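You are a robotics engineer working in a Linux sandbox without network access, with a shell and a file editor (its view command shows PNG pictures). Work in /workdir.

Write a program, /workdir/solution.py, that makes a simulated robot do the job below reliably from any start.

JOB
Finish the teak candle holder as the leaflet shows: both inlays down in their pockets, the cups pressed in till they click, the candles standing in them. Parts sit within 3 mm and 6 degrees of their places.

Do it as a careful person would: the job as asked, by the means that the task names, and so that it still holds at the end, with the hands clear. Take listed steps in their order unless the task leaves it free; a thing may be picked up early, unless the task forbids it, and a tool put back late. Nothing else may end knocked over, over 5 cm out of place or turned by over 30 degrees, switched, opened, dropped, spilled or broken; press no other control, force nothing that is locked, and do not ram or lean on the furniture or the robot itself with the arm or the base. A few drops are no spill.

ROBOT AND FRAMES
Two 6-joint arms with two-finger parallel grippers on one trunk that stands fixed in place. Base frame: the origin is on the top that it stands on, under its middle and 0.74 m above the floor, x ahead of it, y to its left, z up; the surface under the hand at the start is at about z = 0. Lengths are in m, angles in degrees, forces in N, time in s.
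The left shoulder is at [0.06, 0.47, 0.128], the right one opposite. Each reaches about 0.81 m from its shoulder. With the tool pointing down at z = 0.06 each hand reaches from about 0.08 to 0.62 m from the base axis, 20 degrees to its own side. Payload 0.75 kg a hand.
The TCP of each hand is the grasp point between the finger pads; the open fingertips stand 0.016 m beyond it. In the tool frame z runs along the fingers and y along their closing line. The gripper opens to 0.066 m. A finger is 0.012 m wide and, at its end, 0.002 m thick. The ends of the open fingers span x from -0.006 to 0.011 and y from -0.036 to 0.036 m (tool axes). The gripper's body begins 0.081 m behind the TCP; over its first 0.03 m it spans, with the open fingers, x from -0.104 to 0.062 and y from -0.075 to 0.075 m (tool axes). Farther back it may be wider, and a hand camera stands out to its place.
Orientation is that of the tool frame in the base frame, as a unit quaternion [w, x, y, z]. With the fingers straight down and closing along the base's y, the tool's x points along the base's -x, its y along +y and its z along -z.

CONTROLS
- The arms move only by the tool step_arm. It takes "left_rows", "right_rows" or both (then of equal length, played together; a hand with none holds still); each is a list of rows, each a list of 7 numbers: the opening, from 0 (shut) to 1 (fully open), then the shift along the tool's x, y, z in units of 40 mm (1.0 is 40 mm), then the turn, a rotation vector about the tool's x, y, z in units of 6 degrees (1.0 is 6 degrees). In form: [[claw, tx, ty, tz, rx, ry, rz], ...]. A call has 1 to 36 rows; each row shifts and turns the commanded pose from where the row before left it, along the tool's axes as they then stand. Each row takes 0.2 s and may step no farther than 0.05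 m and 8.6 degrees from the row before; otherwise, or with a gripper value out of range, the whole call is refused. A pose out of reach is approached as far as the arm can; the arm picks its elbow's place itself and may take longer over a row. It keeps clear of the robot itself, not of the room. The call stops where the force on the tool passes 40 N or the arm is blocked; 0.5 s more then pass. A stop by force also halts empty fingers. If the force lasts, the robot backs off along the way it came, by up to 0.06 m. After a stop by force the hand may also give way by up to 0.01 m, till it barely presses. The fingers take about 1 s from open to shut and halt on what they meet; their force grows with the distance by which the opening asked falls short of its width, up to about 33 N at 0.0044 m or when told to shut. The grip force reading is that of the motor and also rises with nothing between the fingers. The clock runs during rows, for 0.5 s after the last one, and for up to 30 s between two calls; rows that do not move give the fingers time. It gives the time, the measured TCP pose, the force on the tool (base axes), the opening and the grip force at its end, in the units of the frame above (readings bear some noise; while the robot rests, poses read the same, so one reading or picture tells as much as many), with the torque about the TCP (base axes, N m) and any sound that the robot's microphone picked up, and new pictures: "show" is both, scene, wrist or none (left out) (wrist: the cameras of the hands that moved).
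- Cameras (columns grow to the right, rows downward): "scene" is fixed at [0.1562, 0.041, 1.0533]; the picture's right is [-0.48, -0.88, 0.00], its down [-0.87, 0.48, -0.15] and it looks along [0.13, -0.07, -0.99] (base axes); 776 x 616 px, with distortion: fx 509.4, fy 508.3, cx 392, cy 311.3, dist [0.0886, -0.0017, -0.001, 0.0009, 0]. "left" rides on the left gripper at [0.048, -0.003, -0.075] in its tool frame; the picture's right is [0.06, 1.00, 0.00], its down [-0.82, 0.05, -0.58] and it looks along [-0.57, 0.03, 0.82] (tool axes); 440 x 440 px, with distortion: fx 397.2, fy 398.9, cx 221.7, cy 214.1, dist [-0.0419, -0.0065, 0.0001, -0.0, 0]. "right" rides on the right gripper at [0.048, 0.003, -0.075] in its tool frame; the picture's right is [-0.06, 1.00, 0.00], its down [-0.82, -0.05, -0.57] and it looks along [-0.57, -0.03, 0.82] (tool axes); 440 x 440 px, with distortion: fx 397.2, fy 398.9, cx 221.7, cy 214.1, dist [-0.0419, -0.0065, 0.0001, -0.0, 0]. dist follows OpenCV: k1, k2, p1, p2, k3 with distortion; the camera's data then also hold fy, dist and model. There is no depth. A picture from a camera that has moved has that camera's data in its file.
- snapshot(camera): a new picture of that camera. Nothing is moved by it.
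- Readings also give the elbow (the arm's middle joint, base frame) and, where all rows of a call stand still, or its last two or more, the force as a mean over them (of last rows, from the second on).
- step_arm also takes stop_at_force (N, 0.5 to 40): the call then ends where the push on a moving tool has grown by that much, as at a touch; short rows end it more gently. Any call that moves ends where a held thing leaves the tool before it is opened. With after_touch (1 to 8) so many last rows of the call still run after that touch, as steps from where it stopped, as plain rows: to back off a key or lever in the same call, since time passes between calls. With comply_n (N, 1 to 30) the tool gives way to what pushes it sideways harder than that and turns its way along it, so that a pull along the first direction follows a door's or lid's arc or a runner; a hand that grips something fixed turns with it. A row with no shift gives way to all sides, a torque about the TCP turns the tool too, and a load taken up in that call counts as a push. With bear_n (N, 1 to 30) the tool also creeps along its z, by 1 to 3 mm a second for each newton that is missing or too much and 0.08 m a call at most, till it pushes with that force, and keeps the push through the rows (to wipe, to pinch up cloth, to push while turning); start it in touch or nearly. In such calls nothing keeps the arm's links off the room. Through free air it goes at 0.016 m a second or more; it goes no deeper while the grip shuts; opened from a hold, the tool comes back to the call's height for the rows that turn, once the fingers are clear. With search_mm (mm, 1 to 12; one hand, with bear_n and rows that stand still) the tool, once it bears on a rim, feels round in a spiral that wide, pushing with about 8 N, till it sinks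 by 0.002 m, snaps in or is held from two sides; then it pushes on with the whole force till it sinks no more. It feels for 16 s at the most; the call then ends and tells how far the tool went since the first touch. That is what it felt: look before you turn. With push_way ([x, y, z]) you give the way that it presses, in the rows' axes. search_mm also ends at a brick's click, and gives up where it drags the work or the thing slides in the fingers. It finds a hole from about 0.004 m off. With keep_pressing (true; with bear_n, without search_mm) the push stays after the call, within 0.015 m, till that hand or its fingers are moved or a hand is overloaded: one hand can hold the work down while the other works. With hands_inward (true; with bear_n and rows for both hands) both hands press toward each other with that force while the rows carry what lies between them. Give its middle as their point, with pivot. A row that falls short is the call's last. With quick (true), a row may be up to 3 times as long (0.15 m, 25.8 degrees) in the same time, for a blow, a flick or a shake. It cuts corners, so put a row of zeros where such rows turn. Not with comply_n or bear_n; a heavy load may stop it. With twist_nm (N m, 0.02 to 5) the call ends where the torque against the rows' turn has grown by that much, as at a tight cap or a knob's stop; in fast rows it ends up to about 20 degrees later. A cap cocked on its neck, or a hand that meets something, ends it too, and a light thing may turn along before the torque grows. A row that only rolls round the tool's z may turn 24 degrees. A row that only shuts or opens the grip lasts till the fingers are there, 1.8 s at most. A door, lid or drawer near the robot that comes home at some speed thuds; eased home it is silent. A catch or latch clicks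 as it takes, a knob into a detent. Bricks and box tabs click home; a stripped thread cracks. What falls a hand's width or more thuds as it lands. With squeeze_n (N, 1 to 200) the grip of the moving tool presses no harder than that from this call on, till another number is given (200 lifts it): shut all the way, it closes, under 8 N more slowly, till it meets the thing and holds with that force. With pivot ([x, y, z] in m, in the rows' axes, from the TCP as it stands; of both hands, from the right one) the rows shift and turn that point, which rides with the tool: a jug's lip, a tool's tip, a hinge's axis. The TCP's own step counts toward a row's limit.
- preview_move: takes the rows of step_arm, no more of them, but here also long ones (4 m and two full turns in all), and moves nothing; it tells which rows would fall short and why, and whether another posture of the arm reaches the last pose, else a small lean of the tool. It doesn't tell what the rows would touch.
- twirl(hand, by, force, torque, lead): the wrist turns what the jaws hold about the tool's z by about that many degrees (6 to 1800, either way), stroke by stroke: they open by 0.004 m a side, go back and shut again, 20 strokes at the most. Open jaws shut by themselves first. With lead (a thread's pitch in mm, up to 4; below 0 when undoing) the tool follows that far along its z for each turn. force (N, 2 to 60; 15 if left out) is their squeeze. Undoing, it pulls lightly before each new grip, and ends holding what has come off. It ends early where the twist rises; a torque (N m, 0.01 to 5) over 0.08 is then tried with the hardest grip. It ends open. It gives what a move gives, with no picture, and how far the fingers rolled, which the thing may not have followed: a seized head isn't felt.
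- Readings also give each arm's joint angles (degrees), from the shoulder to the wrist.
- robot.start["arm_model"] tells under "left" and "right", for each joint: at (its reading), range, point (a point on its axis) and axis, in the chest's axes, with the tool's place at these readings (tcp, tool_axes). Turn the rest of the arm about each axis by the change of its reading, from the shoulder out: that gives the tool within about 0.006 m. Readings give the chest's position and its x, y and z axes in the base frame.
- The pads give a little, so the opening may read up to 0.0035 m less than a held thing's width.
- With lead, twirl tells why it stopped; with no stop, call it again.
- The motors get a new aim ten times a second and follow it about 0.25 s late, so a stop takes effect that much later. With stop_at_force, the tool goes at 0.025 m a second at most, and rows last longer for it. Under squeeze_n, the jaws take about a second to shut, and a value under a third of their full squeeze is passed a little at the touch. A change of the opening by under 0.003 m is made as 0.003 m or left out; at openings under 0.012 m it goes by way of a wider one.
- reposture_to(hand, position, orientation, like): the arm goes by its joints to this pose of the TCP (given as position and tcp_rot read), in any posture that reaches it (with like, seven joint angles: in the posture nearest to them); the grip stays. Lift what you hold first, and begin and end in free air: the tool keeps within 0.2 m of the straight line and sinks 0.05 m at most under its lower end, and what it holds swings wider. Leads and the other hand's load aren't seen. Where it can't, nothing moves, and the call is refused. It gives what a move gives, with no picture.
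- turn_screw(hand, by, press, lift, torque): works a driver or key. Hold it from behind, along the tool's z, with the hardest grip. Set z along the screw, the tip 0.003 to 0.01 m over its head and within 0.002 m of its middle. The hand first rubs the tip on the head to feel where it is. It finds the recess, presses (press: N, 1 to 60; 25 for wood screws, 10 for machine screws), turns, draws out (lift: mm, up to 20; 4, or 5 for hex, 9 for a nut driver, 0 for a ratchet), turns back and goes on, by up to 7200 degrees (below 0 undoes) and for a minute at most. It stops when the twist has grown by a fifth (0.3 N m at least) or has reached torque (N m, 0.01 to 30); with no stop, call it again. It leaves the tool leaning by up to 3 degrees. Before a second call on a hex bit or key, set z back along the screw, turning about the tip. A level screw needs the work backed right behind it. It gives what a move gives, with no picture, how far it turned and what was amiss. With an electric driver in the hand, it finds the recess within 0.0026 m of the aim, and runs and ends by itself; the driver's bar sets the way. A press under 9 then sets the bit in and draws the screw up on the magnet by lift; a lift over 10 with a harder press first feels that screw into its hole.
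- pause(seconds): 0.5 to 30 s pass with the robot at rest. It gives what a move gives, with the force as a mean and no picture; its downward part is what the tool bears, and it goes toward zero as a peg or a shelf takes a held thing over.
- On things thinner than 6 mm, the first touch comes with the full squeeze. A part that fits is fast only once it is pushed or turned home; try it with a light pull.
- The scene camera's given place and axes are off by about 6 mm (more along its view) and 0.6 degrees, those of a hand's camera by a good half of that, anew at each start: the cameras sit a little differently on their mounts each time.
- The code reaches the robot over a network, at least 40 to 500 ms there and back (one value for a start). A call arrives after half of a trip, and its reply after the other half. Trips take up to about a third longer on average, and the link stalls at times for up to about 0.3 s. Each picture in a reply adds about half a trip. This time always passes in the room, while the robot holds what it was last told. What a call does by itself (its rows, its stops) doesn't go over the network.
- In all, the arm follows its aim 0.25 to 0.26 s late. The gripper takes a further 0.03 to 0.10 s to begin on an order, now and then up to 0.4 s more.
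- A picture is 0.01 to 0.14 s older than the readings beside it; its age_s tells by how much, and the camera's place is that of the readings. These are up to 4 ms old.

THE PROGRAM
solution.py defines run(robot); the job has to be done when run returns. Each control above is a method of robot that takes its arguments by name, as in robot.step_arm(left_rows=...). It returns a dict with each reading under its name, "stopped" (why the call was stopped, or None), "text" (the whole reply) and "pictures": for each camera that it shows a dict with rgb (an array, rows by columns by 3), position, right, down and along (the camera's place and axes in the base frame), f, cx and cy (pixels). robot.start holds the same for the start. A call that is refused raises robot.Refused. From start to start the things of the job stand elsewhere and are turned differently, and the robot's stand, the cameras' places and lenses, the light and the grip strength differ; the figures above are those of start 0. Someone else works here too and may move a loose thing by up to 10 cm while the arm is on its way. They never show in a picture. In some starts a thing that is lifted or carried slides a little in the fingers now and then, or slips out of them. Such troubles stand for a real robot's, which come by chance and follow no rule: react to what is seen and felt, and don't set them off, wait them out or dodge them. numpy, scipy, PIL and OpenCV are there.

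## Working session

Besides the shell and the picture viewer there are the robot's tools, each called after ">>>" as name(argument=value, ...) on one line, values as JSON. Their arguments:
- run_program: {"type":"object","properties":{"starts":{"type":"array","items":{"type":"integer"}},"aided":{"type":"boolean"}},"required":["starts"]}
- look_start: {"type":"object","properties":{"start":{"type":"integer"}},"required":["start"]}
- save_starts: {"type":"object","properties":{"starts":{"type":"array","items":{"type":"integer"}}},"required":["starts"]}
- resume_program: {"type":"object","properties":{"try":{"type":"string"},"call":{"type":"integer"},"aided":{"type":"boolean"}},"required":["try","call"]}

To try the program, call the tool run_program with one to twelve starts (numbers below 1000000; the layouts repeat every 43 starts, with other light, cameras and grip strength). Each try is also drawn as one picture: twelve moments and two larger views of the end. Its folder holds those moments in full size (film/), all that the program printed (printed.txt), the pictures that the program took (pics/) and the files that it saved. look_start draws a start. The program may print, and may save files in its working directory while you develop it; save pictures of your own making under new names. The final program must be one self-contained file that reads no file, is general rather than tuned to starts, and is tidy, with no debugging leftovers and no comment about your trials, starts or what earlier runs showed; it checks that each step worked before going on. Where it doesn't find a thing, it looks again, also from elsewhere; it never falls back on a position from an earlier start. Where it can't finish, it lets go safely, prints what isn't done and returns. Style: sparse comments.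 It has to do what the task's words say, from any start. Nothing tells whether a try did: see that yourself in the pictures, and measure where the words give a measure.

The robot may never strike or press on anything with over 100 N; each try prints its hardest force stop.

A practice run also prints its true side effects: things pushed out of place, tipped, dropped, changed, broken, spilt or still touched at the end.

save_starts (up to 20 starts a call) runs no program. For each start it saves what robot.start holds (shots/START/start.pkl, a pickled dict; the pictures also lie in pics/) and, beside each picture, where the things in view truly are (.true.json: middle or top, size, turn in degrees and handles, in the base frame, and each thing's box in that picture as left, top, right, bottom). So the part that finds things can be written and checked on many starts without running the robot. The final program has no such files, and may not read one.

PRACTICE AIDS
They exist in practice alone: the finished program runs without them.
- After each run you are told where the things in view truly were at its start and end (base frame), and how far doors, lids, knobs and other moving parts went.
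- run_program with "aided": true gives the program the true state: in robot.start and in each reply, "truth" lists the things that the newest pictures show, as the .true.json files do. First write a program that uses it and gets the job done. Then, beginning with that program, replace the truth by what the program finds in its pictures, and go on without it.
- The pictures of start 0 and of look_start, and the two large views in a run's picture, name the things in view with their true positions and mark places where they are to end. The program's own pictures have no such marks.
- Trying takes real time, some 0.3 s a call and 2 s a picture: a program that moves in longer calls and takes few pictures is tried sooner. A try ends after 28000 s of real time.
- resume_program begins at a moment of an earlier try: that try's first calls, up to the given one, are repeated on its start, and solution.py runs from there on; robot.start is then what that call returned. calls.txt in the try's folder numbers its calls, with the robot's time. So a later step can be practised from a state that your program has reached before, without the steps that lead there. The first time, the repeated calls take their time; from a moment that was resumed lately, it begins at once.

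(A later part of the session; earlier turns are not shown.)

```bash
cd /workdir; ls; ls dev src; wc -l src/*.py
```

```text
dev
pics
runs
shots
solution.py
src
start0
summ.py
dev:
an2.py
an3.py
arms7.py
build.py
col007.pkl
common.py
e1.py
e2.py
e3.py
e4.py
e5.py
e6.py
e7.py
ed.py
err007.pkl
explib.py
gt007.pkl
kin0.py
meas1.py
meas2.py
meas3.py
meas4.py
meas5.py
mk7.py
mock0.py
notes.py
plot.py
sheet.py
shim.py
slabviews.pkl
sol_011.py
sol_013.py
sp.sh
spy.py
t_bias.py
t_bias1.py
t_cmd.py
t_col.py
t_crack.py
t_det.py
t_dims.py
t_e4.py
t_e5.py
t_fing.py
t_parts.py
t_plan.py
t_prof.py
t_push.py
t_q.py
t_slab.py
t_slabmove.py
t_stic.py
t_tint.py
truthlib.py
v0.py
views0.pkl
viz.py
zoom.py

src:
a_geometry.py
b_vision.py
c_arm.py
d_scene.py
e_plan.py
f_task.py
  267 src/a_geometry.py
  394 src/b_vision.py
  323 src/c_arm.py
  345 src/d_scene.py
  150 src/e_plan.py
  258 src/f_task.py
 1737 total
```

```bash
cd /workdir; cat src/a_geometry.py src/b_vision.py
```

```text
"""Assembles the teak candle holder: two inlays, three cups, three candles.

The arms' readings are too rough for the fits, so every pick and insertion is steered by fitting edge
models of the parts and of the slab to the hand cameras' pictures. Lengths are in m, angles in radians.
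"""
import itertools
from collections import namedtuple
from functools import cached_property

import cv2
import numpy as np
from scipy.spatial.transform import Rotation

MM = 1e-3
DEG = np.pi / 180
UP = np.array([0.0, 0.0, 1.0])
BOARD_Z = 9 * MM
SLAB_Z = 99 * MM
inv = np.linalg.inv
norm = np.linalg.norm


class Trouble(Exception):
    """A step did not work; the caller looks again and tries anew."""


# ---------------------------------------------------------------- frames

def turn(axis, angle):
    """Turns about x, y or z as 4 x 4 frames, for one angle or an array of them."""
    angle = np.asarray(angle, float)
    i, j = {'x': (1, 2), 'y': (2, 0), 'z': (0, 1)}[axis]
    frames = np.tile(np.eye(4), angle.shape + (1, 1))
    frames[..., i, i] = frames[..., j, j] = np.cos(angle)
    frames[..., j, i] = np.sin(angle)
    frames[..., i, j] = -np.sin(angle)
    return frames


def shift(x=0.0, y=0.0, z=0.0):
    offset = np.stack(np.broadcast_arrays(x, y, z), -1)
    frames = np.tile(np.eye(4), offset.shape[:-1] + (1, 1))
    frames[..., :3, 3] = offset
    return frames


def frame(rotation, position):
    result = shift(*position)
    result[:3, :3] = rotation
    return result


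def to_frame(step):
    return frame(Rotation.from_rotvec(step[3:]).as_matrix(), step[:3])


def to_step(pose):
    return np.r_[pose[:3, 3], Rotation.from_matrix(pose[:3, :3]).as_rotvec()]


def carry(pose, points):
    return points @ np.swapaxes(pose[..., :3, :3], -1, -2) + (
        pose[..., None, :3, 3] if pose.ndim > 2 else pose[:3, 3])


def about(point, motion):
    return shift(*point) @ motion @ shift(*-np.asarray(point))


def unit(vectors):
    return vectors / np.maximum(norm(vectors, axis=-1, keepdims=True), 1e-12)


def heading(pose):
    return np.arctan2(pose[1, 0], pose[0, 0])


def lean(pose):
    return np.arccos(np.clip(pose[..., 2, 2], -1, 1))


def grid(*axes):
    return [a.ravel() for a in np.meshgrid(*axes, indexing='ij')]


def facing(azimuth, tilt):
    """Tool axes with the camera looking along azimuth and the fingers leaning that way by tilt."""
    return turn('z', azimuth) @ turn('y', np.pi - np.asarray(tilt))


# ---------------------------------------------------------------- shapes

def segment(a, b, count):
    a, b = np.asarray(a, float), np.asarray(b, float)
    points = a + (b - a) * ((np.arange(count) + 0.7) / (count + 0.4))[:, None]
    return np.hstack([points, np.tile(unit(b - a), (count, 1))])


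def outline(corners, z, spacing):
    corners = np.c_[corners, np.full(len(corners), z)]
    return np.vstack([segment(a, b, int(norm(b - a) / spacing) + 1)
                      for a, b in zip(corners, np.roll(corners, -1, 0))])


def ring(radius, z, count, x=0.0):
    a = np.arange(count) * 2 * np.pi / count
    return np.c_[x + radius * np.cos(a), radius * np.sin(a), np.full(count, z), -np.sin(a), np.cos(a), 0 * a]


def butterfly(end, waist, length):
    return np.array([(-end, -length), (end, -length), (waist, 0), (end, length), (-end, length), (-waist, 0)])


def segment_distance(points, a, b):
    along = b - a
    share = np.clip(((points - a) * along).sum(-1) / (along * along).sum(-1), 0, 1)
    return norm(points - a - share[..., None] * along, axis=-1)


def box_distance(points, half):
    d = np.abs(points) - half
    return norm(np.maximum(d, 0), axis=-1) + np.minimum(d.max(-1), 0)


class Round:
    """A turned part standing on its origin. Edges are rows of point and tangent."""

    def __init__(self, profile, rings, bore=None):
        self.radii, self.levels = np.array(profile, float).T * MM
        self.rings = np.vstack([ring(r * MM, z * MM, count) for r, z, count in rings])
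        self.bore = None if bore is None else np.array(bore, float).T * MM
        self.height = self.levels[-1]
        self.middle = np.array([0, 0, self.height / 2])
        self.span = np.hypot(self.radii.max(), self.height / 2)
        self.hull = np.vstack([ring(r, z, 16)[:, :3] for r, z in zip(self.radii, self.levels)])
        z = np.linspace(9 * MM, self.height - 9 * MM, int(self.height / 0.011))
        self.balls = np.c_[0 * z, 0 * z, z, np.interp(z, self.levels, self.radii)]

    def distance(self, points):
        r, z = np.hypot(points[..., 0], points[..., 1]), points[..., 2]
        side, end = r - np.interp(z, self.levels, self.radii), np.abs(z - self.height / 2) - self.height / 2
        d = np.hypot(np.maximum(side, 0), np.maximum(end, 0)) + np.minimum(np.maximum(side, end), 0)
        if self.bore is not None:
            d = np.maximum(d, np.minimum(np.interp(z, self.bore[1], self.bore[0]) - r, z - self.bore[1, 0]))
        return d

    def edges(self, eye):
        """The sharp rings, and the outline as seen from the eye."""
        found = [self.rings]
        toward, away = np.arctan2(eye[1], eye[0]), max(np.hypot(eye[0], eye[1]), 1e-6)
        before = None
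        for r0, r1, z0, z1 in zip(self.radii, self.radii[1:], self.levels, self.levels[1:]):
            cosine = (r0 + (r1 - r0) * (eye[2] - z0) / (z1 - z0)) / away
            if abs(cosine) < 0.95 and z1 - z0 > MM:
                for a in toward + np.array([1, -1]) * np.arccos(cosine):
                    c, s = np.cos(a), np.sin(a)
                    count = max(3, int((z1 - z0) / 0.002))
                    found.append(segment((r0 * c, r0 * s, z0), (r1 * c, r1 * s, z1), count))
            if before is not None and cosine < before and np.abs(self.rings[:, 2] - z0).min() > MM:
                arc = ring(r0, z0, 40)
                side = np.cos(np.arctan2(arc[:, 1], arc[:, 0]) - toward)
                found.append(arc[(side > cosine) & (side < before)])
            before = cosine
        return np.vstack(found)


class Inlay:
    height = 24 * MM
    corners = butterfly(12, 5, 24) * MM
    middle = np.array([0, 0, height / 2])
    span = 30 * MM
    hull = np.vstack([np.c_[corners, np.zeros(6)], np.c_[corners, np.full(6, height)]])
    balls = np.array([(0, y, 12, 13) for y in (-13, 0, 13)]) * MM

    def __init__(self):
        self.lines = np.vstack([outline(self.corners, 0, 2.5 * MM), outline(self.corners, self.height, 2 * MM)]
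                               + [segment((x, y, 0), (x, y, self.height), 9) for x, y in self.corners])

    def distance(self, points):
        x, y = np.abs(points[..., 0]), np.abs(points[..., 1])
        d = np.stack([0.96 * (x - np.interp(y, [0, 24 * MM], [5 * MM, 12 * MM])), y - 24 * MM,
                      np.abs(points[..., 2] - self.height / 2) - self.height / 2], -1)
        return norm(np.maximum(d, 0), axis=-1) + np.minimum(d.max(-1), 0)

    def edges(self, eye):
        return self.lines


class Block:
    """A box with rounded edges that hangs below its origin."""
    rounding = 1.8 * MM

    def __init__(self, *size):
        self.half = np.array(size) * MM / 2
        self.middle = np.array([0, 0, -self.half[2]])
        self.span = norm(self.half)
        self.hull = self.middle + self.half * np.array(list(itertools.product((-1, 1), repeat=3)))

    def distance(self, points):
        return box_distance(points - self.middle, self.half - self.rounding) - self.rounding


class Slab(Block):
    """Its edge rows carry a weight: the rounded outer edges count for less."""

    def __init__(self):
        super().__init__(270, 90, 90)
        sharp = np.vstack([ring(HOLE_RADIUS, 0, 44, x) for x in HOLES]
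                          + [outline(POCKET + [x, 0], 0, 2.5 * MM) for x in POCKETS])
        corners = np.array([(-1, -1), (1, -1), (1, 1), (-1, 1)]) * (self.half[:2] - 0.5 * MM)
        outer = outline(corners, -0.6 * MM, 7 * MM)
        self.lines = np.vstack([np.c_[sharp, np.ones(len(sharp))], np.c_[outer, np.full(len(outer), 0.08)]])

    def edges(self, eye):
        return self.lines


def candle(length):
    return Round([(11, 0), (11, length - 32), (9.3, length - 10), (3, length)], [(11, 0, 36), (3, length, 10)])


HOLES = np.array([-95, 0, 95]) * MM
POCKETS = np.array([-47.5, 47.5]) * MM
HOLE_RADIUS = 13.95 * MM
POCKET = butterfly(12.4, 5.3, 24.4) * MM
POCKET_DEPTH = 12 * MM
SPIGOT = 18 * MM
CUP_FLOOR = 6 * MM
SLAB = Slab()
RACK = Block(190, 54, 24)
RACK_PITCH = 65 * MM
INLAY = Inlay()
CUP = Round([(12, 0), (13.4, 3), (13.4, 17.99), (18, 18), (18, 20.2), (13.5, 22.1), (13.5, 35), (14.6, 37)],
            [(12, 0, 30), (18, 18, 30), (18, 20.2, 44), (13.5, 22.1, 30), (14.6, 37, 44), (12.55, 37, 44)],
            bore=[(11.4, 7), (11.4, 31.5), (12.55, 37)])
CANDLES = {'short candle': candle(110), 'middling candle': candle(140), 'tall candle': candle(170)}
SHAPES = {'inlay': INLAY, 'cup': CUP, **CANDLES}
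COUNTS = {**dict.fromkeys(CANDLES, 1), 'cup': 3, 'inlay': 2}
# By family of parts: the seats in the slab's frame, how deep they are, and the width between the fingers.
SEATS = {'inlay': shift(POCKETS, 0, -POCKET_DEPTH), 'cup': shift(HOLES, 0, -SPIGOT),
         'candle': shift(HOLES, 0, CUP_FLOOR - SPIGOT)}
DEPTHS = {'inlay': POCKET_DEPTH, 'cup': SPIGOT, 'candle': CUP.height - CUP_FLOOR}
WIDTHS = {'inlay': 47 * MM, 'cup': 26.5 * MM, 'candle': 20 * MM}


def family(name):
    return name.split()[-1]


class Thing:
    def __init__(self, name, shape, pose):
        self.name, self.shape, self.pose = name, shape, pose
        self.rank = 0.0
        self.seat = None

    @property
    def centre(self):
        return carry(self.pose, self.shape.middle)

    @property
    def ground(self):
        """The place under the part; on the slab, as much higher as the slab is."""
        lowest = carry(self.pose, self.shape.hull)[:, 2].min()
        return np.r_[self.centre[:2], lowest - 6 * MM if lowest > SLAB_Z / 2 else 0]

    def distance(self, points):
        return self.shape.distance(carry(inv(self.pose), points))


# ---------------------------------------------------------------- pictures

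# One finger's corners, y counted from its pad: two at the tip, four at the root.
FINGER = np.array([(8.3, 0, 15.7), (-1.4, 0, 15.4), (-26.6, 6.5, -60.2), (-26.6, 28, -60.2), (26.2, 28, -60.5),
                   (26.2, 6.5, -60.5), (8.3, 1, 15.7)]) * MM
OPPONENTS = np.array([[0.33, 0.34, 0.33], [1.2, -1.2, 0], [0.45, 0.45, -0.9]], np.float32)
DIRECTIONS = 12
MARGIN = 130


def sample(image, pixels):
    rows = pixels.reshape(len(pixels), -1, 2).astype(np.float32)
    values = cv2.remap(image, rows, None, cv2.INTER_LINEAR, borderMode=cv2.BORDER_REPLICATE)
    return values.reshape(pixels.shape[:-1] + image.shape[2:])


def camera_pose(picture):
    u, _, v = np.linalg.svd(np.array([picture['right'], picture['down'], picture['along']], float).T)
    return frame(u @ v, picture['position'])


def finger_corners(opening):
    corners = FINGER + [0, opening / 2, 0]
    return corners, corners * [1, -1, 1]


class View:
    def __init__(self, picture, pose):
        self.pose = pose
        self.focal = np.array([picture['f'], picture.get('fy', picture['f'])])
        self.centre = np.array([picture['cx'], picture['cy']])
        self.dist = np.array(picture.get('dist', np.zeros(5)), float)
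        self.rgb = picture['rgb'].astype(np.float32)
        self.size = np.array(self.rgb.shape[1::-1])
        self.image = cv2.GaussianBlur(self.rgb @ OPPONENTS.T, (0, 0), 0.9)
        self.light = cv2.GaussianBlur(self.image[..., 0], (0, 0), 5) + 14
        self.blind = np.zeros(self.light.shape, np.uint8)

    @property
    def eye(self):
        return self.pose[:3, 3]

    def project(self, points):
        points = carry(inv(self.pose), points)
        plane = points[..., :2] / np.maximum(points[..., 2:], MM)
        r2 = np.minimum((plane ** 2).sum(-1, keepdims=True), 1.2)
        return plane * (1 + r2 * (self.dist[0] + r2 * self.dist[1])) * self.focal + self.centre

    def rays(self, pixels):
        plane = bent = (np.asarray(pixels, float) - self.centre) / self.focal
        for _ in range(4):
            r2 = (plane ** 2).sum(-1, keepdims=True)
            plane = bent / (1 + r2 * (self.dist[0] + r2 * self.dist[1]))
        return np.concatenate([plane, np.ones_like(plane[..., :1])], -1) @ self.pose[:3, :3].T

    def ground(self, pixels, z):
        """Where the pixels' rays reach the height z."""
        rays = self.rays(pixels)
        return self.eye + rays * (z - self.eye[2]) / np.minimum(rays[..., 2:], -0.05)

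    def shows(self, pixels):
        inside = ((pixels > 2) & (pixels < self.size - 3)).all(-1)
        return inside & (sample(self.blind, np.clip(pixels, -9, 2000)) == 0)

    def silhouette(self, points):
        mask = np.zeros_like(self.blind)
        pixels = np.clip(self.project(points), -3000, 3000)
        return cv2.fillConvexPoly(mask, cv2.convexHull(np.round(pixels).astype(np.int32)), 1)

    def hide_fingers(self, tool, opening):
        left, right = (self.silhouette(carry(tool, corners)) for corners in finger_corners(opening))
        self.blind = cv2.dilate(left | right, np.ones((9, 9), np.uint8))

    @cached_property
    def halved(self):
        (f, fy), (cx, cy) = self.focal / 2, self.centre / 2 - 0.25
        rgb = cv2.resize(self.rgb, None, fx=0.5, fy=0.5, interpolation=cv2.INTER_AREA)
        view = View(dict(rgb=rgb, f=f, fy=fy, cx=cx, cy=cy, dist=self.dist), self.pose)
        view.blind = np.ascontiguousarray(self.blind[::2, ::2])
        return view

    @cached_property
    def room(self):
        """Each pixel's distance from the picture's border and the fingers."""
        return cv2.distanceTransform(np.pad(1 - self.blind, 1), cv2.DIST_L2, 3)[1:-1, 1:-1]

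    @cached_property
    def evidence(self):
        """How much each pixel looks like each material. The tint does not change with the light's warmth."""
        red, green, blue = np.moveaxis(np.log(cv2.GaussianBlur(self.rgb, (0, 0), 1.8) + 4), -1, 0)
        tint = red - 1.68 * green + 0.68 * blue
        bare = (self.blind == 0) & (tint > -0.14) & (tint < 0.06)
        if bare.sum() > 5000:
            tint = tint - np.clip(np.percentile(tint[bare], 65), -0.05, 0.04)
        width = int(np.clip(0.012 * self.focal[0] / norm(self.ground(self.centre, 0.02) - self.eye), 8, 35)) * 2 + 1

        def contrast(values, scale):
            usual = np.median(values[bare]) if bare.any() else 0
            small = np.clip(128 + 40 * np.where(bare, values - usual, 0)[::4, ::4] / scale, 0, 255).astype(np.uint8)
            around = cv2.resize(cv2.medianBlur(small, width).astype(np.float32), tuple(map(int, self.size)))
            return (values - usual) / scale - (around - 128) / 40

        bright, paler, bluer = contrast(green, 0.35), contrast(-tint, 0.05), contrast(blue - green, 0.1)
        yellow = np.clip((-tint - 0.11) / 0.06, 0, 1)
        plain = (cv2.dilate(yellow, np.ones((7, 7))) < 0.9) & (tint < 0.05)
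        maps = {'slab': (tint - 0.03) / 0.05, 'cup': yellow * (red > green - 0.01),
                'short candle': yellow * (red < green - 0.01),
                'inlay': plain * (0.7 * np.minimum(paler, 1.1) + 0.4 * np.clip(bright, -0.2, 1) * (bluer < 0.3)),
                'middling candle': plain * (bluer - 0.3), 'tall candle': plain * np.minimum(bright, 1.8 + bluer)}
        return {name: np.clip(values, 0, 1).astype(np.float32) for name, values in maps.items()}

    @cached_property
    def edge_maps(self):
        """For each direction of the normal, how much of an edge lies at or next to each pixel."""
        gx, gy = (cv2.Sobel(self.image, cv2.CV_32F, *d, scale=1 / 8) / self.light[..., None] for d in ((1, 0), (0, 1)))
        xx, xy, yy = ((a * b).sum(-1) for a, b in ((gx, gx), (gx, gy), (gy, gy)))
        maps = []
        for a in np.arange(DIRECTIONS) * np.pi / DIRECTIONS:
            across = np.maximum(np.cos(a) ** 2 * xx + np.sin(2 * a) * xy + np.sin(a) ** 2 * yy, 0)
            strength = np.maximum(np.sqrt(across) - np.sqrt(np.maximum(xx + yy - across, 0)), 0)
            strength = cv2.GaussianBlur(saturate(strength).astype(np.float32), (0, 0), 1.0)
            maps.append(np.pad(np.where(self.blind, 0, strength - 0.2), MARGIN).astype(np.float32))
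        return np.array(maps)


def saturate(strength):
    return strength ** 2 / (strength ** 2 + 0.025 ** 2)


def hidden(points, eye, thing, own=False):
    """Which points the thing hides from the eye."""
    rays = unit(eye - points)
    if own:
        steps = np.array([0.6, 1.2, 2, 3, 4.5, 6.5, 9, 12, 15, 19, 24, 30, 38]) * MM + np.zeros((len(points), 1))
        slack = -0.2 * MM
    else:
        nearest = ((thing.centre - points) * rays).sum(1, keepdims=True)
        steps = np.clip(nearest + np.linspace(-1, 1, 25) * thing.shape.span, 0, norm(eye - points, axis=1)[:, None])
        slack = np.minimum(0.1 * steps - 0.3 * MM, 2 * MM)
    return (thing.distance(points[:, None] + rays[:, None] * steps[..., None]) < slack).any(1)


def visible_edges(view, thing, others):
    """The thing's edge rows that nothing hides, in its own frame."""
    edges = thing.shape.edges(carry(inv(thing.pose), view.eye))
    points = carry(thing.pose, edges[:, :3])
    seen = ~hidden(points, view.eye, thing, own=True)
    for other in others:
        if segment_distance(other.centre, thing.centre, view.eye) < thing.shape.span + other.shape.span:
            seen &= ~hidden(points, view.eye, other)
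    return edges[seen]


def trace(view, pose, edges):
    """Pixels and unit normals of edge rows."""
    pixels = view.project(carry(pose, edges[:, :3]))
    along = unit(view.project(carry(pose, edges[:, :3] + 1e-4 * edges[:, 3:6])) - pixels)
    return pixels, along[:, ::-1] * [1, -1]


def slide(view, thing, others, reach, level=True):
    """Shifts the thing in the picture, by up to reach pixels, to where its edges match best."""
    edges = visible_edges(view, thing, others)
    pixels, normals = trace(view, thing.pose, edges)
    reach = int(min(reach, MARGIN // 2 - 1))
    near = ((pixels > -reach) & (pixels < view.size + reach)).all(1)
    if near.sum() < 8:
        return -1.0, thing.pose
    bins = np.round(np.arctan2(normals[:, 1], normals[:, 0]) / np.pi * DIRECTIONS).astype(int) % DIRECTIONS
    total = np.zeros((2 * reach + 1, 2 * reach + 1), np.float32)
    for (u, v), k in zip(np.round(pixels[near]).astype(int) + MARGIN, bins[near]):
        total += view.edge_maps[k, v - reach:v + reach + 1, u - reach:u + reach + 1]
    v, u = np.unravel_index(total.argmax(), total.shape)
    middle = carry(thing.pose, edges[near, :3].mean(0))
    pixel = view.project(middle) + [u - reach, v - reach]
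    if level:
        goal = view.ground(pixel, middle[2])
    else:
        goal = view.eye + view.rays(pixel) * ((middle - view.eye) @ view.pose[:3, 2])
    return total.max() / (near.sum() + 20), shift(*goal - middle) @ thing.pose


Fit = namedtuple('Fit', 'pose score count covariance')


def fit(view, thing, others, spread, anchor=None, start=None, reaches=(6, 4, 3, 2, 2)):
    """Refines the thing's pose on the picture's edges.

    The pose it has is the prior, with the spread (six figures) about the anchor frame. The score is
    the share of its visible edges that the picture bears out.
    """
    anchor = shift(*thing.centre) if anchor is None else anchor
    local = inv(anchor) @ thing.pose
    step = np.zeros(6) if start is None else to_step(inv(anchor) @ start @ inv(local))
    prior = np.diag(np.asarray(spread, float) ** -2)
    for reach in reaches:
        moved = anchor @ to_frame(step)
        edges = visible_edges(view, Thing(thing.name, thing.shape, moved @ local), others)
        if len(edges) >= 8:
            edges = edges[view.shows(view.project(carry(moved @ local, edges[:, :3])))]
        if len(edges) < 8:
            return Fit(thing.pose, 0.0, 0, inv(prior))
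        pixels, normals = trace(view, moved @ local, edges)
        offsets, strength = nearest_edges(view, pixels, normals, reach)
        points = carry(moved @ local, edges[:, :3])
        pull = np.stack([((view.project(points + 1e-5 * axis) - pixels) * normals).sum(1) / 1e-5
                         for axis in anchor[:3, :3].T], 1)
        slopes = np.hstack([pull, np.cross((points - moved[:3, 3]) @ anchor[:3, :3], pull)])
        trust = strength * (edges[:, 6] if edges.shape[1] > 6 else 1)
        change = np.zeros(6)
        for _ in range(4):
            weights = trust / (1 + ((offsets - slopes @ change) / (0.3 * reach)) ** 2) ** 2
            information = slopes.T * weights @ slopes + prior
            change = np.linalg.solve(information, slopes.T @ (weights * offsets) - prior @ step)
        step = np.r_[step[:3] + change[:3],
                     (Rotation.from_rotvec(change[3:]) * Rotation.from_rotvec(step[3:])).as_rotvec()]
    support = strength * np.exp(-((offsets - slopes @ change) / 1.3) ** 2)
    return Fit(anchor @ to_frame(step) @ local, support.mean(), len(edges), inv(information))


def locate(view, thing, others, guesses, reach, spread, level=True, anchor=None, tries=3, loose=False):
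    """Tries the guessed poses all over reach pixels and returns the best fit.

    With loose, the prior is the guess rather than the pose that the thing has.
    """
    coarse = view.halved if reach > 28 else view
    reach *= coarse.focal[0] / view.focal[0]
    slid = [slide(coarse, Thing(thing.name, thing.shape, guess), others, reach, level) for guess in guesses]
    fits = []
    for _, pose in sorted(slid, key=lambda found: -found[0])[:tries]:
        prior = Thing(thing.name, thing.shape, pose) if loose else thing
        rough = fit(coarse, prior, others, spread, anchor, pose, reaches=(6, 4, 3))
        fits.append(fit(view, prior, others, spread, anchor, rough.pose, reaches=(3, 2, 2)))
    return max(fits, key=explained)


def explained(found):
    return (found.score - 0.3) * found.count / (found.count + 80)


def nearest_edges(view, pixels, normals, reach):
    """Along each normal, the offset and the strength of the likeliest edge."""
    s = np.arange(-reach - 1, reach + 1.1, 0.5)
    line = pixels[:, None] + normals[:, None] * s[:, None]
    side = 1.3 * normals[:, None, ::-1] * [1, -1]
    profile = (sample(view.image, line - side) + sample(view.image, line) + sample(view.image, line + side)) / 3
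    slope = norm(profile[:, 2:] - profile[:, :-2], axis=-1) / sample(view.light, pixels)[:, None]
    before, here, after = slope[:, :-2], slope[:, 1:-1], slope[:, 2:]
    peak = (here >= before) & (here > after) & view.shows(line[:, 2:-2])
    offsets = s[2:-2] + 0.25 * (before - after) / np.minimum(before - 2 * here + after, -1e-9)
    best = np.where(peak, saturate(here) * here ** 0.25 * np.exp(-(s[2:-2] / reach) ** 2), 0).argmax(1)
    rows = np.arange(len(pixels)), best
    return np.where(peak, offsets, 0)[rows], (saturate(here) * peak)[rows]


class Fingers:
    """The edges of both fingers that the hand's camera sees against the room."""
    middle, span = np.zeros(3), 0.08

    def __init__(self, opening):
        self.lines = np.vstack([segment(a, a + (b - a) * share, count) for c in finger_corners(opening)
                                for a, b, share, count in ((c[0], c[1], 1, 10), (c[1], c[2], 0.7, 24),
                                                           (c[6], c[4], 0.4, 20))])

    def distance(self, points):
        return np.ones(points.shape[:-1])

    def edges(self, eye):
        return self.lines


def find_mount(picture, tool, opening):
    """The camera's true place on the hand, from where it sees the fingers."""
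    mount = inv(tool) @ camera_pose(picture)
    guesses = [shift(*mount[:3, 2] * depth) for depth in np.arange(-11, 11.1, 1.25) * MM]
    found = locate(View(picture, mount), Thing('fingers', Fingers(opening), np.eye(4)), [], guesses, 55,
                   [3 * MM] * 3 + [0.35 * DEG] * 3, False, mount)
    return inv(found.pose) @ mount, found.score


# ---------------------------------------------------------------- finding things

CELL = 3 * MM
TOP = np.stack(np.meshgrid(np.arange(0.03, 0.58, CELL), np.arange(-0.6, 0.58, CELL), 0, indexing='ij'), -1)[:, :, 0]


def from_above(view, image, levels):
    """The image laid on the top at each height; NaN where it is out of sight."""
    pixels = [np.clip(view.project(TOP + z * UP), -9, 2000) for z in levels]
    return np.array([np.where(view.shows(p), sample(image, p), np.nan) for p in pixels])


def peak(scores):
    index = np.unravel_index(scores.argmax(), scores.shape)
    return scores[index], TOP[index]


def spot_slab(view):
    """The likeliest pose of the slab by its teak footprint, and the share of the footprint that shows."""
    layers = from_above(view, view.evidence['slab'], [0.025, 0.06, SLAB_Z - 4 * MM])
    footprint = np.where(np.isnan(layers[-1]), 0, 2 * np.nan_to_num(layers, nan=1).min(0) - 1).astype(np.float32)
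    offsets = np.stack(np.meshgrid(*[np.arange(-48, 49) * CELL] * 2, 0, indexing='ij'), -1)[:, :, 0]
    found = []
    for yaw in np.arange(0, 180, 3) * DEG:
        inside = (SLAB.distance(carry(turn('z', -yaw), offsets - 0.01 * UP)) < 0).astype(np.float32)
        share, place = peak(cv2.filter2D(footprint, -1, inside / inside.sum(), borderType=cv2.BORDER_CONSTANT))
        found.append((shift(*place + SLAB_Z * UP) @ turn('z', yaw), share))
    return max(found, key=lambda f: f[1])


def stances(name, lying):
    """Ways in which a part can rest: how odd each is, and its poses with the middle over the origin."""
    shape = SHAPES[name]
    halves, circle = np.arange(0, 180, 12) * DEG, np.arange(0, 360, 15) * DEG
    if name == 'inlay':
        leaning = [turn(axis, a * DEG) for axis in 'xy' for a in (-18, 18)]
        ways = [(0, [np.eye(4)], halves, 12), (0.04, leaning, halves, 13), (0.04, [turn('y', np.pi / 2)], halves, 10),
                (0.12, [turn('x', np.pi / 2)], halves, 24)]
    elif name == 'cup':
        ways = [(0, [np.eye(4)], [0], 18.5), (0.04, [turn('y', 77 * DEG)], circle, 15),
                (0.08, [turn('y', 102 * DEG)], circle, 15), (0.1, [turn('y', np.pi)], [0], 18.5)]
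    elif lying:
        ways = [(0, [turn('y', np.pi / 2)], np.arange(0, 360, 6) * DEG, 11)]
    else:
        ways = [(0, [np.eye(4)], [0], shape.height / 2 / MM)]
    return [(odd, [shift(z=(6 + z) * MM) @ turn('z', a) @ tip @ shift(*-shape.middle) for a in yaws for tip in tips])
            for odd, tips, yaws, z in ways]


def agreement(view, thing, usable):
    """How much more the thing's outline holds of its material than a band round it does."""
    inside = view.silhouette(carry(thing.pose, thing.shape.hull))
    band = (cv2.dilate(inside, np.ones((15, 15))) > cv2.dilate(inside, np.ones((5, 5)))) & usable
    inside = (inside > 0) & usable
    if inside.sum() < 150 or band.sum() < 50:
        return 0.0
    return view.evidence[thing.name][inside].mean() - view.evidence[thing.name][band].mean()


def free_pixels(view, things):
    taken = view.blind.copy()
    for thing in things:
        if thing.name != 'rack' and carry(inv(view.pose), thing.centre)[2] > 0.03:
            grown = 17 if thing.name in CANDLES else 1
            taken |= cv2.dilate(view.silhouette(carry(thing.pose, thing.shape.hull)), np.ones((grown, grown)))
    return taken == 0


def identify(view, name, place, others, lying=False, expected=False):
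    """The part's best stance near the place, with its merit. Where it is expected, its colour need not tell."""
    shape, usable = SHAPES[name], free_pixels(view, others)
    reach = (0.07 if lying else 0.016) * view.focal[0] / norm(place - view.eye)
    outward = unit((place - view.eye) * [1, 1, 0])
    tilt = {'inlay': 5, 'cup': 4}.get(name, 1.5) * DEG
    best, merit = None, 0
    for odd, poses in stances(name, lying):
        steps = np.arange(-4, 5) * 0.012 if name in CANDLES else [-0.008, 0, 0.008]
        guesses = [shift(*place + outward * d) @ pose for pose in poses for d in (steps if len(poses) == 1 else [0])]
        found = locate(view, Thing(name, shape, guesses[0]), others, guesses, reach,
                       [0.01, 0.01, 4 * MM, tilt, tilt, 0.2], loose=True)
        thing = Thing(name, shape, found.pose)
        whole = found.count / max(len(visible_edges(view, thing, [])), 1)
        match = agreement(view, thing, usable)
        value = explained(found) + 0.3 * match - odd
        if found.score > 0.45 and match > (0.03 if expected else 0.2) and value > merit:
            best, merit = thing if whole > 0.6 else None, value
    return best, merit


def discover(view, name, others, lying=False):
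    """All parts of this name that the view shows, besides the others."""
    shape, found = SHAPES[name], []
    standing = name in CANDLES and not lying
    levels = np.linspace(0.045, shape.height - 0.01, 6) if standing else [0.024]
    layers = from_above(view, view.evidence[name] * free_pixels(view, others), levels)
    scores = np.nan_to_num(layers, nan=0.2).mean(0).astype(np.float32)
    scores = cv2.GaussianBlur(scores, (0, 0), 1.0 if standing else 2.4)
    distance = norm(TOP - view.eye, axis=-1)
    scores[(distance > min(0.56, 1.9 * view.eye[2])) | (room_distance(TOP + 0.04 * UP) < 0.005)] = 0
    if standing:
        scores[norm((TOP - view.eye)[..., :2], axis=-1) < 0.05] = 0
    for _ in range(4):
        score, place = peak(scores)
        if score < 0.36:
            break
        thing, merit = identify(view, name, place, others + [t for t, _ in found], lying)
        scores[norm(TOP - place, axis=-1) < 0.022] = 0
        if thing and merit > (0.38 if name in CANDLES else 0.34):
            found.append((thing, merit))
            covered = cv2.dilate(view.silhouette(carry(thing.pose, shape.hull)), np.ones((9, 9)))
            scores[np.nan_to_num(from_above(view, covered, levels)).max(0) > 0] = 0
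    return sorted(found, key=lambda f: -f[1])[:1 if name in CANDLES else 3]
```

```bash
cd /workdir; cat src/c_arm.py
```

```text
# ---------------------------------------------------------------- arms

FULL_OPENING = 66 * MM
TIP = shift(3 * MM, 0, 15.7 * MM)
# Balls (x, y, z, radius) that cover one finger, y counted from its pad, and the rest of the hand.
FINGER_BALLS = np.array([
    (-2, 1, 15.5, 1), (7, 1, 15.5, 1), (-3, 3.5, 6, 3), (8, 3.5, 6, 3), (-6, 7, -6, 5), (10.5, 7, -6, 5),
    (-10, 12, -20, 8), (13, 12, -20, 8), (-19, 18, -42, 12), (0, 18, -42, 12), (21, 18, -42, 12),
    (-12, 19, -64, 13), (12, 19, -64, 13)]) * MM
HAND_BALLS = np.array(
    [(x, y, -88, 15) for x in (-9, 9) for y in range(-66, 67, 22)]
    + [(x, y, z, r) for x, z, r in ((-102, -117, 21), (-78, -127, 17)) for y in (-14, 14)]
    + [(52, 0, -85, 13), (32, 0, -88, 8), (-13, 0, -116, 30), (-30, 0, -97, 12), (-55, 0, -127, 14),
       (0, 0, -155, 36), (0, 0, -200, 42)]) * MM
JOINT_LOW = np.array([-110, -95, 24, -120, 12, -168]) * DEG
JOINT_HIGH = np.array([110, 66, 165, 120, 121, 168]) * DEG
SAFE_HEIGHT = SLAB_Z + 35 * MM
STICTION = np.array([0.30, 0.65, 0.5, 0.2, 0.2, 0.3]) * DEG
RUN_UP = np.array([0.5, 0.5, 0.5, 1.2, 1.0, 1.2]) * DEG
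STIFFNESS = np.array([45.0, 260.0, 220.0, 10.0, 37.0, 10.0])


def hand_balls(opening):
    finger = FINGER_BALLS + [0, opening / 2, 0, 0]
    return np.vstack([finger, finger * [1, -1, 1, 1], HAND_BALLS])


class Arm:
    """Kinematics and motion of one arm. Joint angles and poses are the true ones as far as they are known."""

    def __init__(self, robot, side):
        self.robot, self.side, self.sign = robot, side, 1 if side == 'left' else -1
        model = robot.start['arm_model'][side]
        points = np.array(model['point'])
        self.shoulder = points[1] + robot.start['chest position']
        self.upper, self.fore = norm(points[3] - points[1]), norm(points[5] - points[3])
        self.hand = norm(model['tcp'] - points[5])
        self.crank = np.arcsin(60 * MM / self.upper)
        self.error = np.zeros(9)
        self.reply = robot.start
        self.command = self.read_pose()
        self.sag, self.lead = np.zeros(6), np.zeros(6)
        self.claw = 1.0
        self.mount, _ = find_mount(robot.start['pictures'][side], self.command, self.opening)
        self.template = self.blank_view(FULL_OPENING)
        self.held = self.in_hand = None
        self.sightings = 0.0
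        self.clicks = 0

    def blank_view(self, opening):
        """The hand camera's view in the tool's frame."""
        view = View(self.robot.start['pictures'][self.side], self.mount)
        view.hide_fingers(np.eye(4), opening)
        return view

    def tool(self, q):
        """Tool frames and elbow points."""
        az, lift, bend, roll, pitch, spin = np.moveaxis(q, -1, 0)
        elbow = shift(*self.shoulder) @ turn('z', az) @ turn('y', lift + self.crank) @ shift(z=self.upper)
        wrist = elbow @ turn('y', bend - self.crank) @ shift(z=self.fore)
        return wrist @ turn('z', roll) @ turn('y', pitch) @ turn('z', spin) @ shift(z=self.hand), elbow[..., :3, 3]

    def solve(self, poses):
        w = poses[..., :3, 3] - self.hand * poses[..., :3, 2] - self.shoulder
        az, out = np.arctan2(w[..., 1], w[..., 0]), np.hypot(w[..., 0], w[..., 1])
        cosine = (out ** 2 + w[..., 2] ** 2 - self.upper ** 2 - self.fore ** 2) / (2 * self.upper * self.fore)
        bend = np.arccos(np.clip(cosine, -1, 1))
        lift = np.arctan2(out, w[..., 2]) - np.arctan2(self.fore * np.sin(bend), self.upper + self.fore * np.cos(bend))
        m = turn('y', -lift - bend) @ turn('z', -az) @ poses
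        return np.stack([az, lift - self.crank, bend + self.crank, np.arctan2(m[..., 1, 2], m[..., 0, 2]),
                         np.arccos(np.clip(m[..., 2, 2], -1, 1)), np.arctan2(m[..., 2, 1], -m[..., 2, 0])], -1)

    def joints_for(self, poses):
        return self.solve(shift(*-self.error[6:]) @ poses)

    def pose_at(self, q):
        return shift(*self.error[6:]) @ self.tool(q)[0]

    def jacobian(self, q):
        poses = self.tool(q + 1e-5 * np.vstack([np.zeros(6), np.eye(6)]))[0]
        turns = Rotation.from_matrix(poses[1:, :3, :3] @ poses[0, :3, :3].T).as_rotvec()
        return np.hstack([poses[1:, :3, 3] - poses[0, :3, 3], turns]).T / 1e-5

    def reading(self, name):
        return self.reply[f'{self.side}_{name}']

    def read_pose(self):
        w, x, y, z = self.reading('tcp_rot')
        return frame(Rotation.from_quat([x, y, z, w]).as_matrix(), self.reading('position'))

    @property
    def q(self):
        return self.solve(self.read_pose()) + self.error[:6]

    @property
    def pose(self):
        return self.pose_at(self.q)

    @property
    def opening(self):
        return self.reading('opening')

    @property
    def load(self):
        """The held part as a list of things."""
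        return [] if self.held is None else [Thing(self.held.name, self.held.shape, self.pose @ self.in_hand)]

    @property
    def balls(self):
        balls = hand_balls(max(self.opening, self.claw * FULL_OPENING))
        if self.held is None:
            return balls
        load = self.held.shape.balls
        return np.vstack([balls, np.c_[carry(self.in_hand, load[:, :3]), load[:, 3] + 4 * MM]])

    def view(self):
        """The hand camera's picture of this moment."""
        if self.side not in self.reply['pictures']:
            self.send([self.command], look=True)
        view = View(self.reply['pictures'][self.side], self.pose @ self.mount)
        view.hide_fingers(self.pose, self.opening)
        return view

    def send(self, commands, look=False, **options):
        """Plays commanded poses, one a row."""
        rows = []
        for command in commands:
            step = to_step(inv(self.command) @ command)
            parts = int(max(norm(step[:3]) / 0.048, norm(step[3:]) / (8.4 * DEG))) + 1
            start = self.command
            for k in range(1, parts + 1):
                goal = start @ to_frame(step * k / parts)
                part = to_step(inv(self.command) @ goal)
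                rows.append([float(v) for v in (self.claw, *part[:3] / 0.04, *part[3:] / (6 * DEG))])
                self.command = goal
        for first in range(0, len(rows), 36):
            if look and first + 36 >= len(rows):
                options['show'] = 'wrist'
            self.reply = self.robot.step_arm(**{f'{self.side}_rows': rows[first:first + 36]}, **options)
            self.clicks += any(sound in str(self.reply.get('heard')) for sound in ('snap', 'click'))
            if self.reply['stopped']:
                reason = self.reply['stopped']
                self.take_over(reason)
                raise Trouble(f'the {self.side} arm was stopped: {reason}')

    def take_over(self, reason):
        """Sets the commanded pose anew after a stop."""
        self.command, self.lead = self.read_pose(), np.zeros(6)
        if 'now the measured one' in reason:
            return
        self.command = self.tool(self.solve(self.command) + self.sag)[0]
        x, y, z, w = Rotation.from_matrix(self.command[:3, :3]).as_quat().tolist()
        try:
            self.reply = self.robot.reposture_to(hand=self.side, position=self.command[:3, 3].tolist(),
                                                 orientation=[w, x, y, z], like=self.reading('joint angles'))
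        except self.robot.Refused:
            pass

    def follow(self, path, look=False, free=True, extra=()):
        """Goes through the joint angles, leading each joint by its stiction so that it does arrive."""
        start = last = self.q
        commands = []
        for q in path:
            moving = np.abs(q - last) > 0.03 * DEG
            self.lead = np.where(moving, np.sign(q - last) * STICTION, self.lead)
            last = np.where(moving, q, last)
            commands.append(q - self.error[:6] + self.sag + self.lead)
        commands += [commands[-1] + more for more in extra]
        self.send(self.tool(np.array(commands))[0], look)
        if free:
            moved = np.abs(self.q - start) > 0.25 * DEG
            self.sag = self.sag + np.where(moved, 0.7, 0.3) * np.clip(path[-1] - self.q, -1.2 * DEG, 1.2 * DEG)

    def line(self, goal, pace=0.015):
        start = self.pose
        step = to_step(inv(start) @ goal)
        count = int(max(norm(step[:3]) / pace, norm(step[3:]) / (5 * DEG))) + 1
        shares = np.r_[np.arange(1, count + 1) / (count + 0.4), 1] if count > 1 else [1.0]
        return self.joints_for(np.array([start @ to_frame(step * s) for s in shares]))

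    def glide(self, goal, pace=0.015, **options):
        self.follow(self.line(goal, pace), **options)

    def run_up(self, goal):
        """Joint motions that lead down onto the goal and are all long enough to take up the friction."""
        high, low = self.joints_for(shift(z=[0.01, 0]) @ goal)
        ways = np.array(list(itertools.product((-1, 1), repeat=6)))
        runs = ways[(ways * (low - high) > -0.1 * DEG).all(1)] * np.maximum(np.abs(low - high), RUN_UP)
        return runs[norm(runs @ self.jacobian(low)[:3].T + 0.011 * UP, axis=1).argmin()]

    def land(self, goal, run_up, gain, sink=0.0):
        """Rises and comes down on the goal by the same run-up each time, learning what that misses by.

        With sink, the held part goes on down by that much, and its foot counts where it came to rest.
        """
        q, low = self.joints_for(shift(z=[0, -sink]) @ goal)
        path = [*self.line(shift(z=0.01) @ goal), *(q - run_up * s for s in (1, 1, 0.7, 0.45, 0.25, 0.1, 0, 0))]
        if sink:
            onward = np.where((low - q) * run_up > 0, low - q, 0)
            path += [q + onward * s for s in (0.25, 0.5, 0.75, 1, 1)]
        self.follow(path, look=not sink, free=False)
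        if sink:
            part, wanted = self.pose @ self.in_hand, goal @ self.in_hand
            twist = to_step(wanted @ inv(part))[5]
            goal = shift(*(wanted - part)[:2, 3]) @ about(part[:3, 3], turn('z', twist)) @ self.pose
        self.sag = self.sag + gain * np.clip(self.joints_for(goal) - self.q, -1.5 * DEG, 1.5 * DEG)

    def press(self):
        """Presses the fingertips down harder and harder, easing off sideways forces. True after a click."""
        pose, command, clicks = self.pose, self.solve(self.command) - self.q, self.clicks
        slopes, lever, force = self.jacobian(self.q), pose[:3, :3] @ TIP[:3, 3], -9 * UP
        for _ in range(10):
            sunk = self.joints_for(shift(z=self.pose[2, 3] - pose[2, 3]) @ pose)
            bend = np.r_[force, np.cross(lever, force)] @ slopes / STIFFNESS
            try:
                self.send([self.tool(sunk + command + bend)[0]] * 2)
            except Trouble:
                break
            felt = np.array(self.reading('ft_force'))
            if self.clicks > clicks or felt[2] > 33:
                break
            force = force + 0.35 * felt * [1, 1, 0] - np.clip(35 - norm(felt), 0, 4.5) * UP
        return self.clicks > clicks

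    def relax(self):
        self.follow([self.q], free=False)

    def travel(self, corners, things, look=False):
        """Follows straight joint moves between the corners, easing in and out and slowing near things."""
        fine = np.vstack([np.linspace(a, b, 60) for a, b in zip(corners, corners[1:])])
        poses = self.tool(fine)[0]
        turns = Rotation.from_matrix(np.swapaxes(poses[:-1, :3, :3], 1, 2) @ poses[1:, :3, :3]).magnitude()
        effort = np.max([norm(np.diff(poses[:, :3, 3], axis=0), axis=1) / 0.036, turns / (7.8 * DEG),
                         np.abs(np.diff(fine, axis=0)).max(1) / (11 * DEG)], axis=0)
        effort /= np.clip(clearance(self, fine[1:], things, self.balls, True) / 0.035, 0.3, 1)
        clock = np.r_[0, np.cumsum(effort + 1e-9)]
        count = int(clock[-1]) + 3
        speeds = np.minimum(1, np.minimum(np.arange(1, count + 1) / 2, np.arange(count, 0, -1) ** 1.5 / 5))
        times = np.cumsum(speeds) / speeds.sum() * clock[-1]
        self.follow(np.stack([np.interp(times, clock, joint) for joint in fine.T], 1), look)

    def grip(self, opening, look=False):
        self.claw = float(np.clip(opening / FULL_OPENING, 0, 1))
        self.send([self.command], look)


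def room_distance(points):
    """Distance to the top, the space of the leaflet behind the board, the side wall and the camera mast."""
    x, y, z = np.moveaxis(points, -1, 0)
    leaflet = np.maximum(0.86 * (0.545 - x) + 0.51 * z, np.minimum(z - 0.275, 0.74 - x))
    return np.min([z, leaflet, y + 0.57, np.hypot(x, y) - 0.05], axis=0)


def clearance(arm, q, things, balls, body=False):
    """Least distance from the balls on the tool (and from the arm, with body) to everything else."""
    poses, elbows = arm.tool(q)
    poses = shift(*arm.error[6:]) @ poses
    points, radii = carry(poses, balls[:, :3]), balls[:, 3]
    least = np.full(len(q), 1.0)
    if body:
        own = np.minimum(segment_distance(points, arm.shoulder, elbows[:, None]) - 0.045,
                         segment_distance(points, arm.shoulder, arm.shoulder * [1, 1, 0]) - 0.075)
        foot = np.maximum(norm(points[..., :2] - arm.shoulder[:2], axis=-1) - 0.115, points[..., 2] - 0.03)
        parked = 0.38 + arm.sign * points[..., 1]
        least = (np.min([own, foot, parked], axis=0) - radii).min(1)
        wrists = poses[:, :3, 3] - arm.hand * poses[:, :3, 2]
        forearm = wrists[:, None] + (elbows - wrists)[:, None] * np.linspace(0.15, 1, 6)[:, None]
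        crank = carry(turn('z', q[:, 0]) @ turn('y', q[:, 1]), arm.upper * UP[None]) + arm.shoulder
        points, radii = np.concatenate([points, forearm, crank], 1), np.r_[radii, np.full(6, 0.04), 0.05]
    least = np.minimum(least, (room_distance(points) - radii).min(1))
    for thing in things:
        near = norm(points - thing.centre, axis=-1) < thing.shape.span + radii + 0.04
        if near.any():
            gaps = np.ones(near.shape)
            gaps[near] = thing.distance(points[near])
            least = np.minimum(least, (gaps - radii).min(1))
    return least


def in_range(q):
    return ((q > JOINT_LOW) & (q < JOINT_HIGH)).all(-1)


def find_route(arm, goal, things, rng):
    """Corners of a clear joint path to the goal: straight if possible, else by way of random postures."""
    start, balls = arm.q, arm.balls
    weights = np.array([0.5, 0.5, 0.35, 0.15, 0.2, 0.1])
    ends = np.array([start, goal])
    poses = arm.pose_at(ends)
    tight = clearance(arm, ends, things, balls, True) - 2 * MM

    def length(a, b):
        return norm((a - b) * weights, axis=-1)

    def clear(a, b, margin):
        q = np.linspace(a, b, int(length(a, b) / 0.008) + 2)
        needed = np.minimum(margin, (tight + 6 * margin * length(q[:, None], ends)).min(1))
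        return all((clearance(arm, q[k::3], things, balls, True) >= needed[k::3]).all()
                   for k in range(min(3, len(q))))

    rises = np.maximum(0, SAFE_HEIGHT - (carry(poses, balls[:, :3])[..., 2] - balls[:, 3]).min(1))
    over = [start, *arm.joints_for(shift(z=rises) @ poses), goal]
    if norm((poses[0] - poses[1])[:2, 3]) > 0.1 and in_range(np.array(over[1:3])).all():
        if all(clear(a, b, 0.03) for a, b in zip(over, over[1:])):
            return over
    for margin, spread in ((0.03, 0.15), (0.03, 0.35), (0.018, 0.25), (0.018, 0.5), (0.009, 0.3), (0.009, 0.6)):
        if clear(start, goal, margin):
            return [start, goal]
        trees = []
        for end, pose in zip(ends, poses):
            backs, ups = grid([0, 0.03, 0.06], [0, 0.03, 0.06, 0.1, 0.15, 0.2])
            near = arm.joints_for(shift(z=ups) @ pose @ shift(z=-backs))
            near = np.vstack([near, near[rng.integers(len(near), size=30)] + rng.normal(0, spread, (30, 6))])
            near = np.clip(near, np.minimum(JOINT_LOW, end), np.maximum(JOINT_HIGH, end))
            trees.append([q for q in near if clear(end, q, margin)])
        pairs = sorted(itertools.product(*trees),
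                       key=lambda p: length(start, p[0]) + length(p[0], p[1]) + length(p[1], goal))
        for a, b in pairs[:300]:
            if clear(a, b, margin):
                return [start, a, b, goal]
    raise Trouble(f'no clear way for the {arm.side} arm')
```

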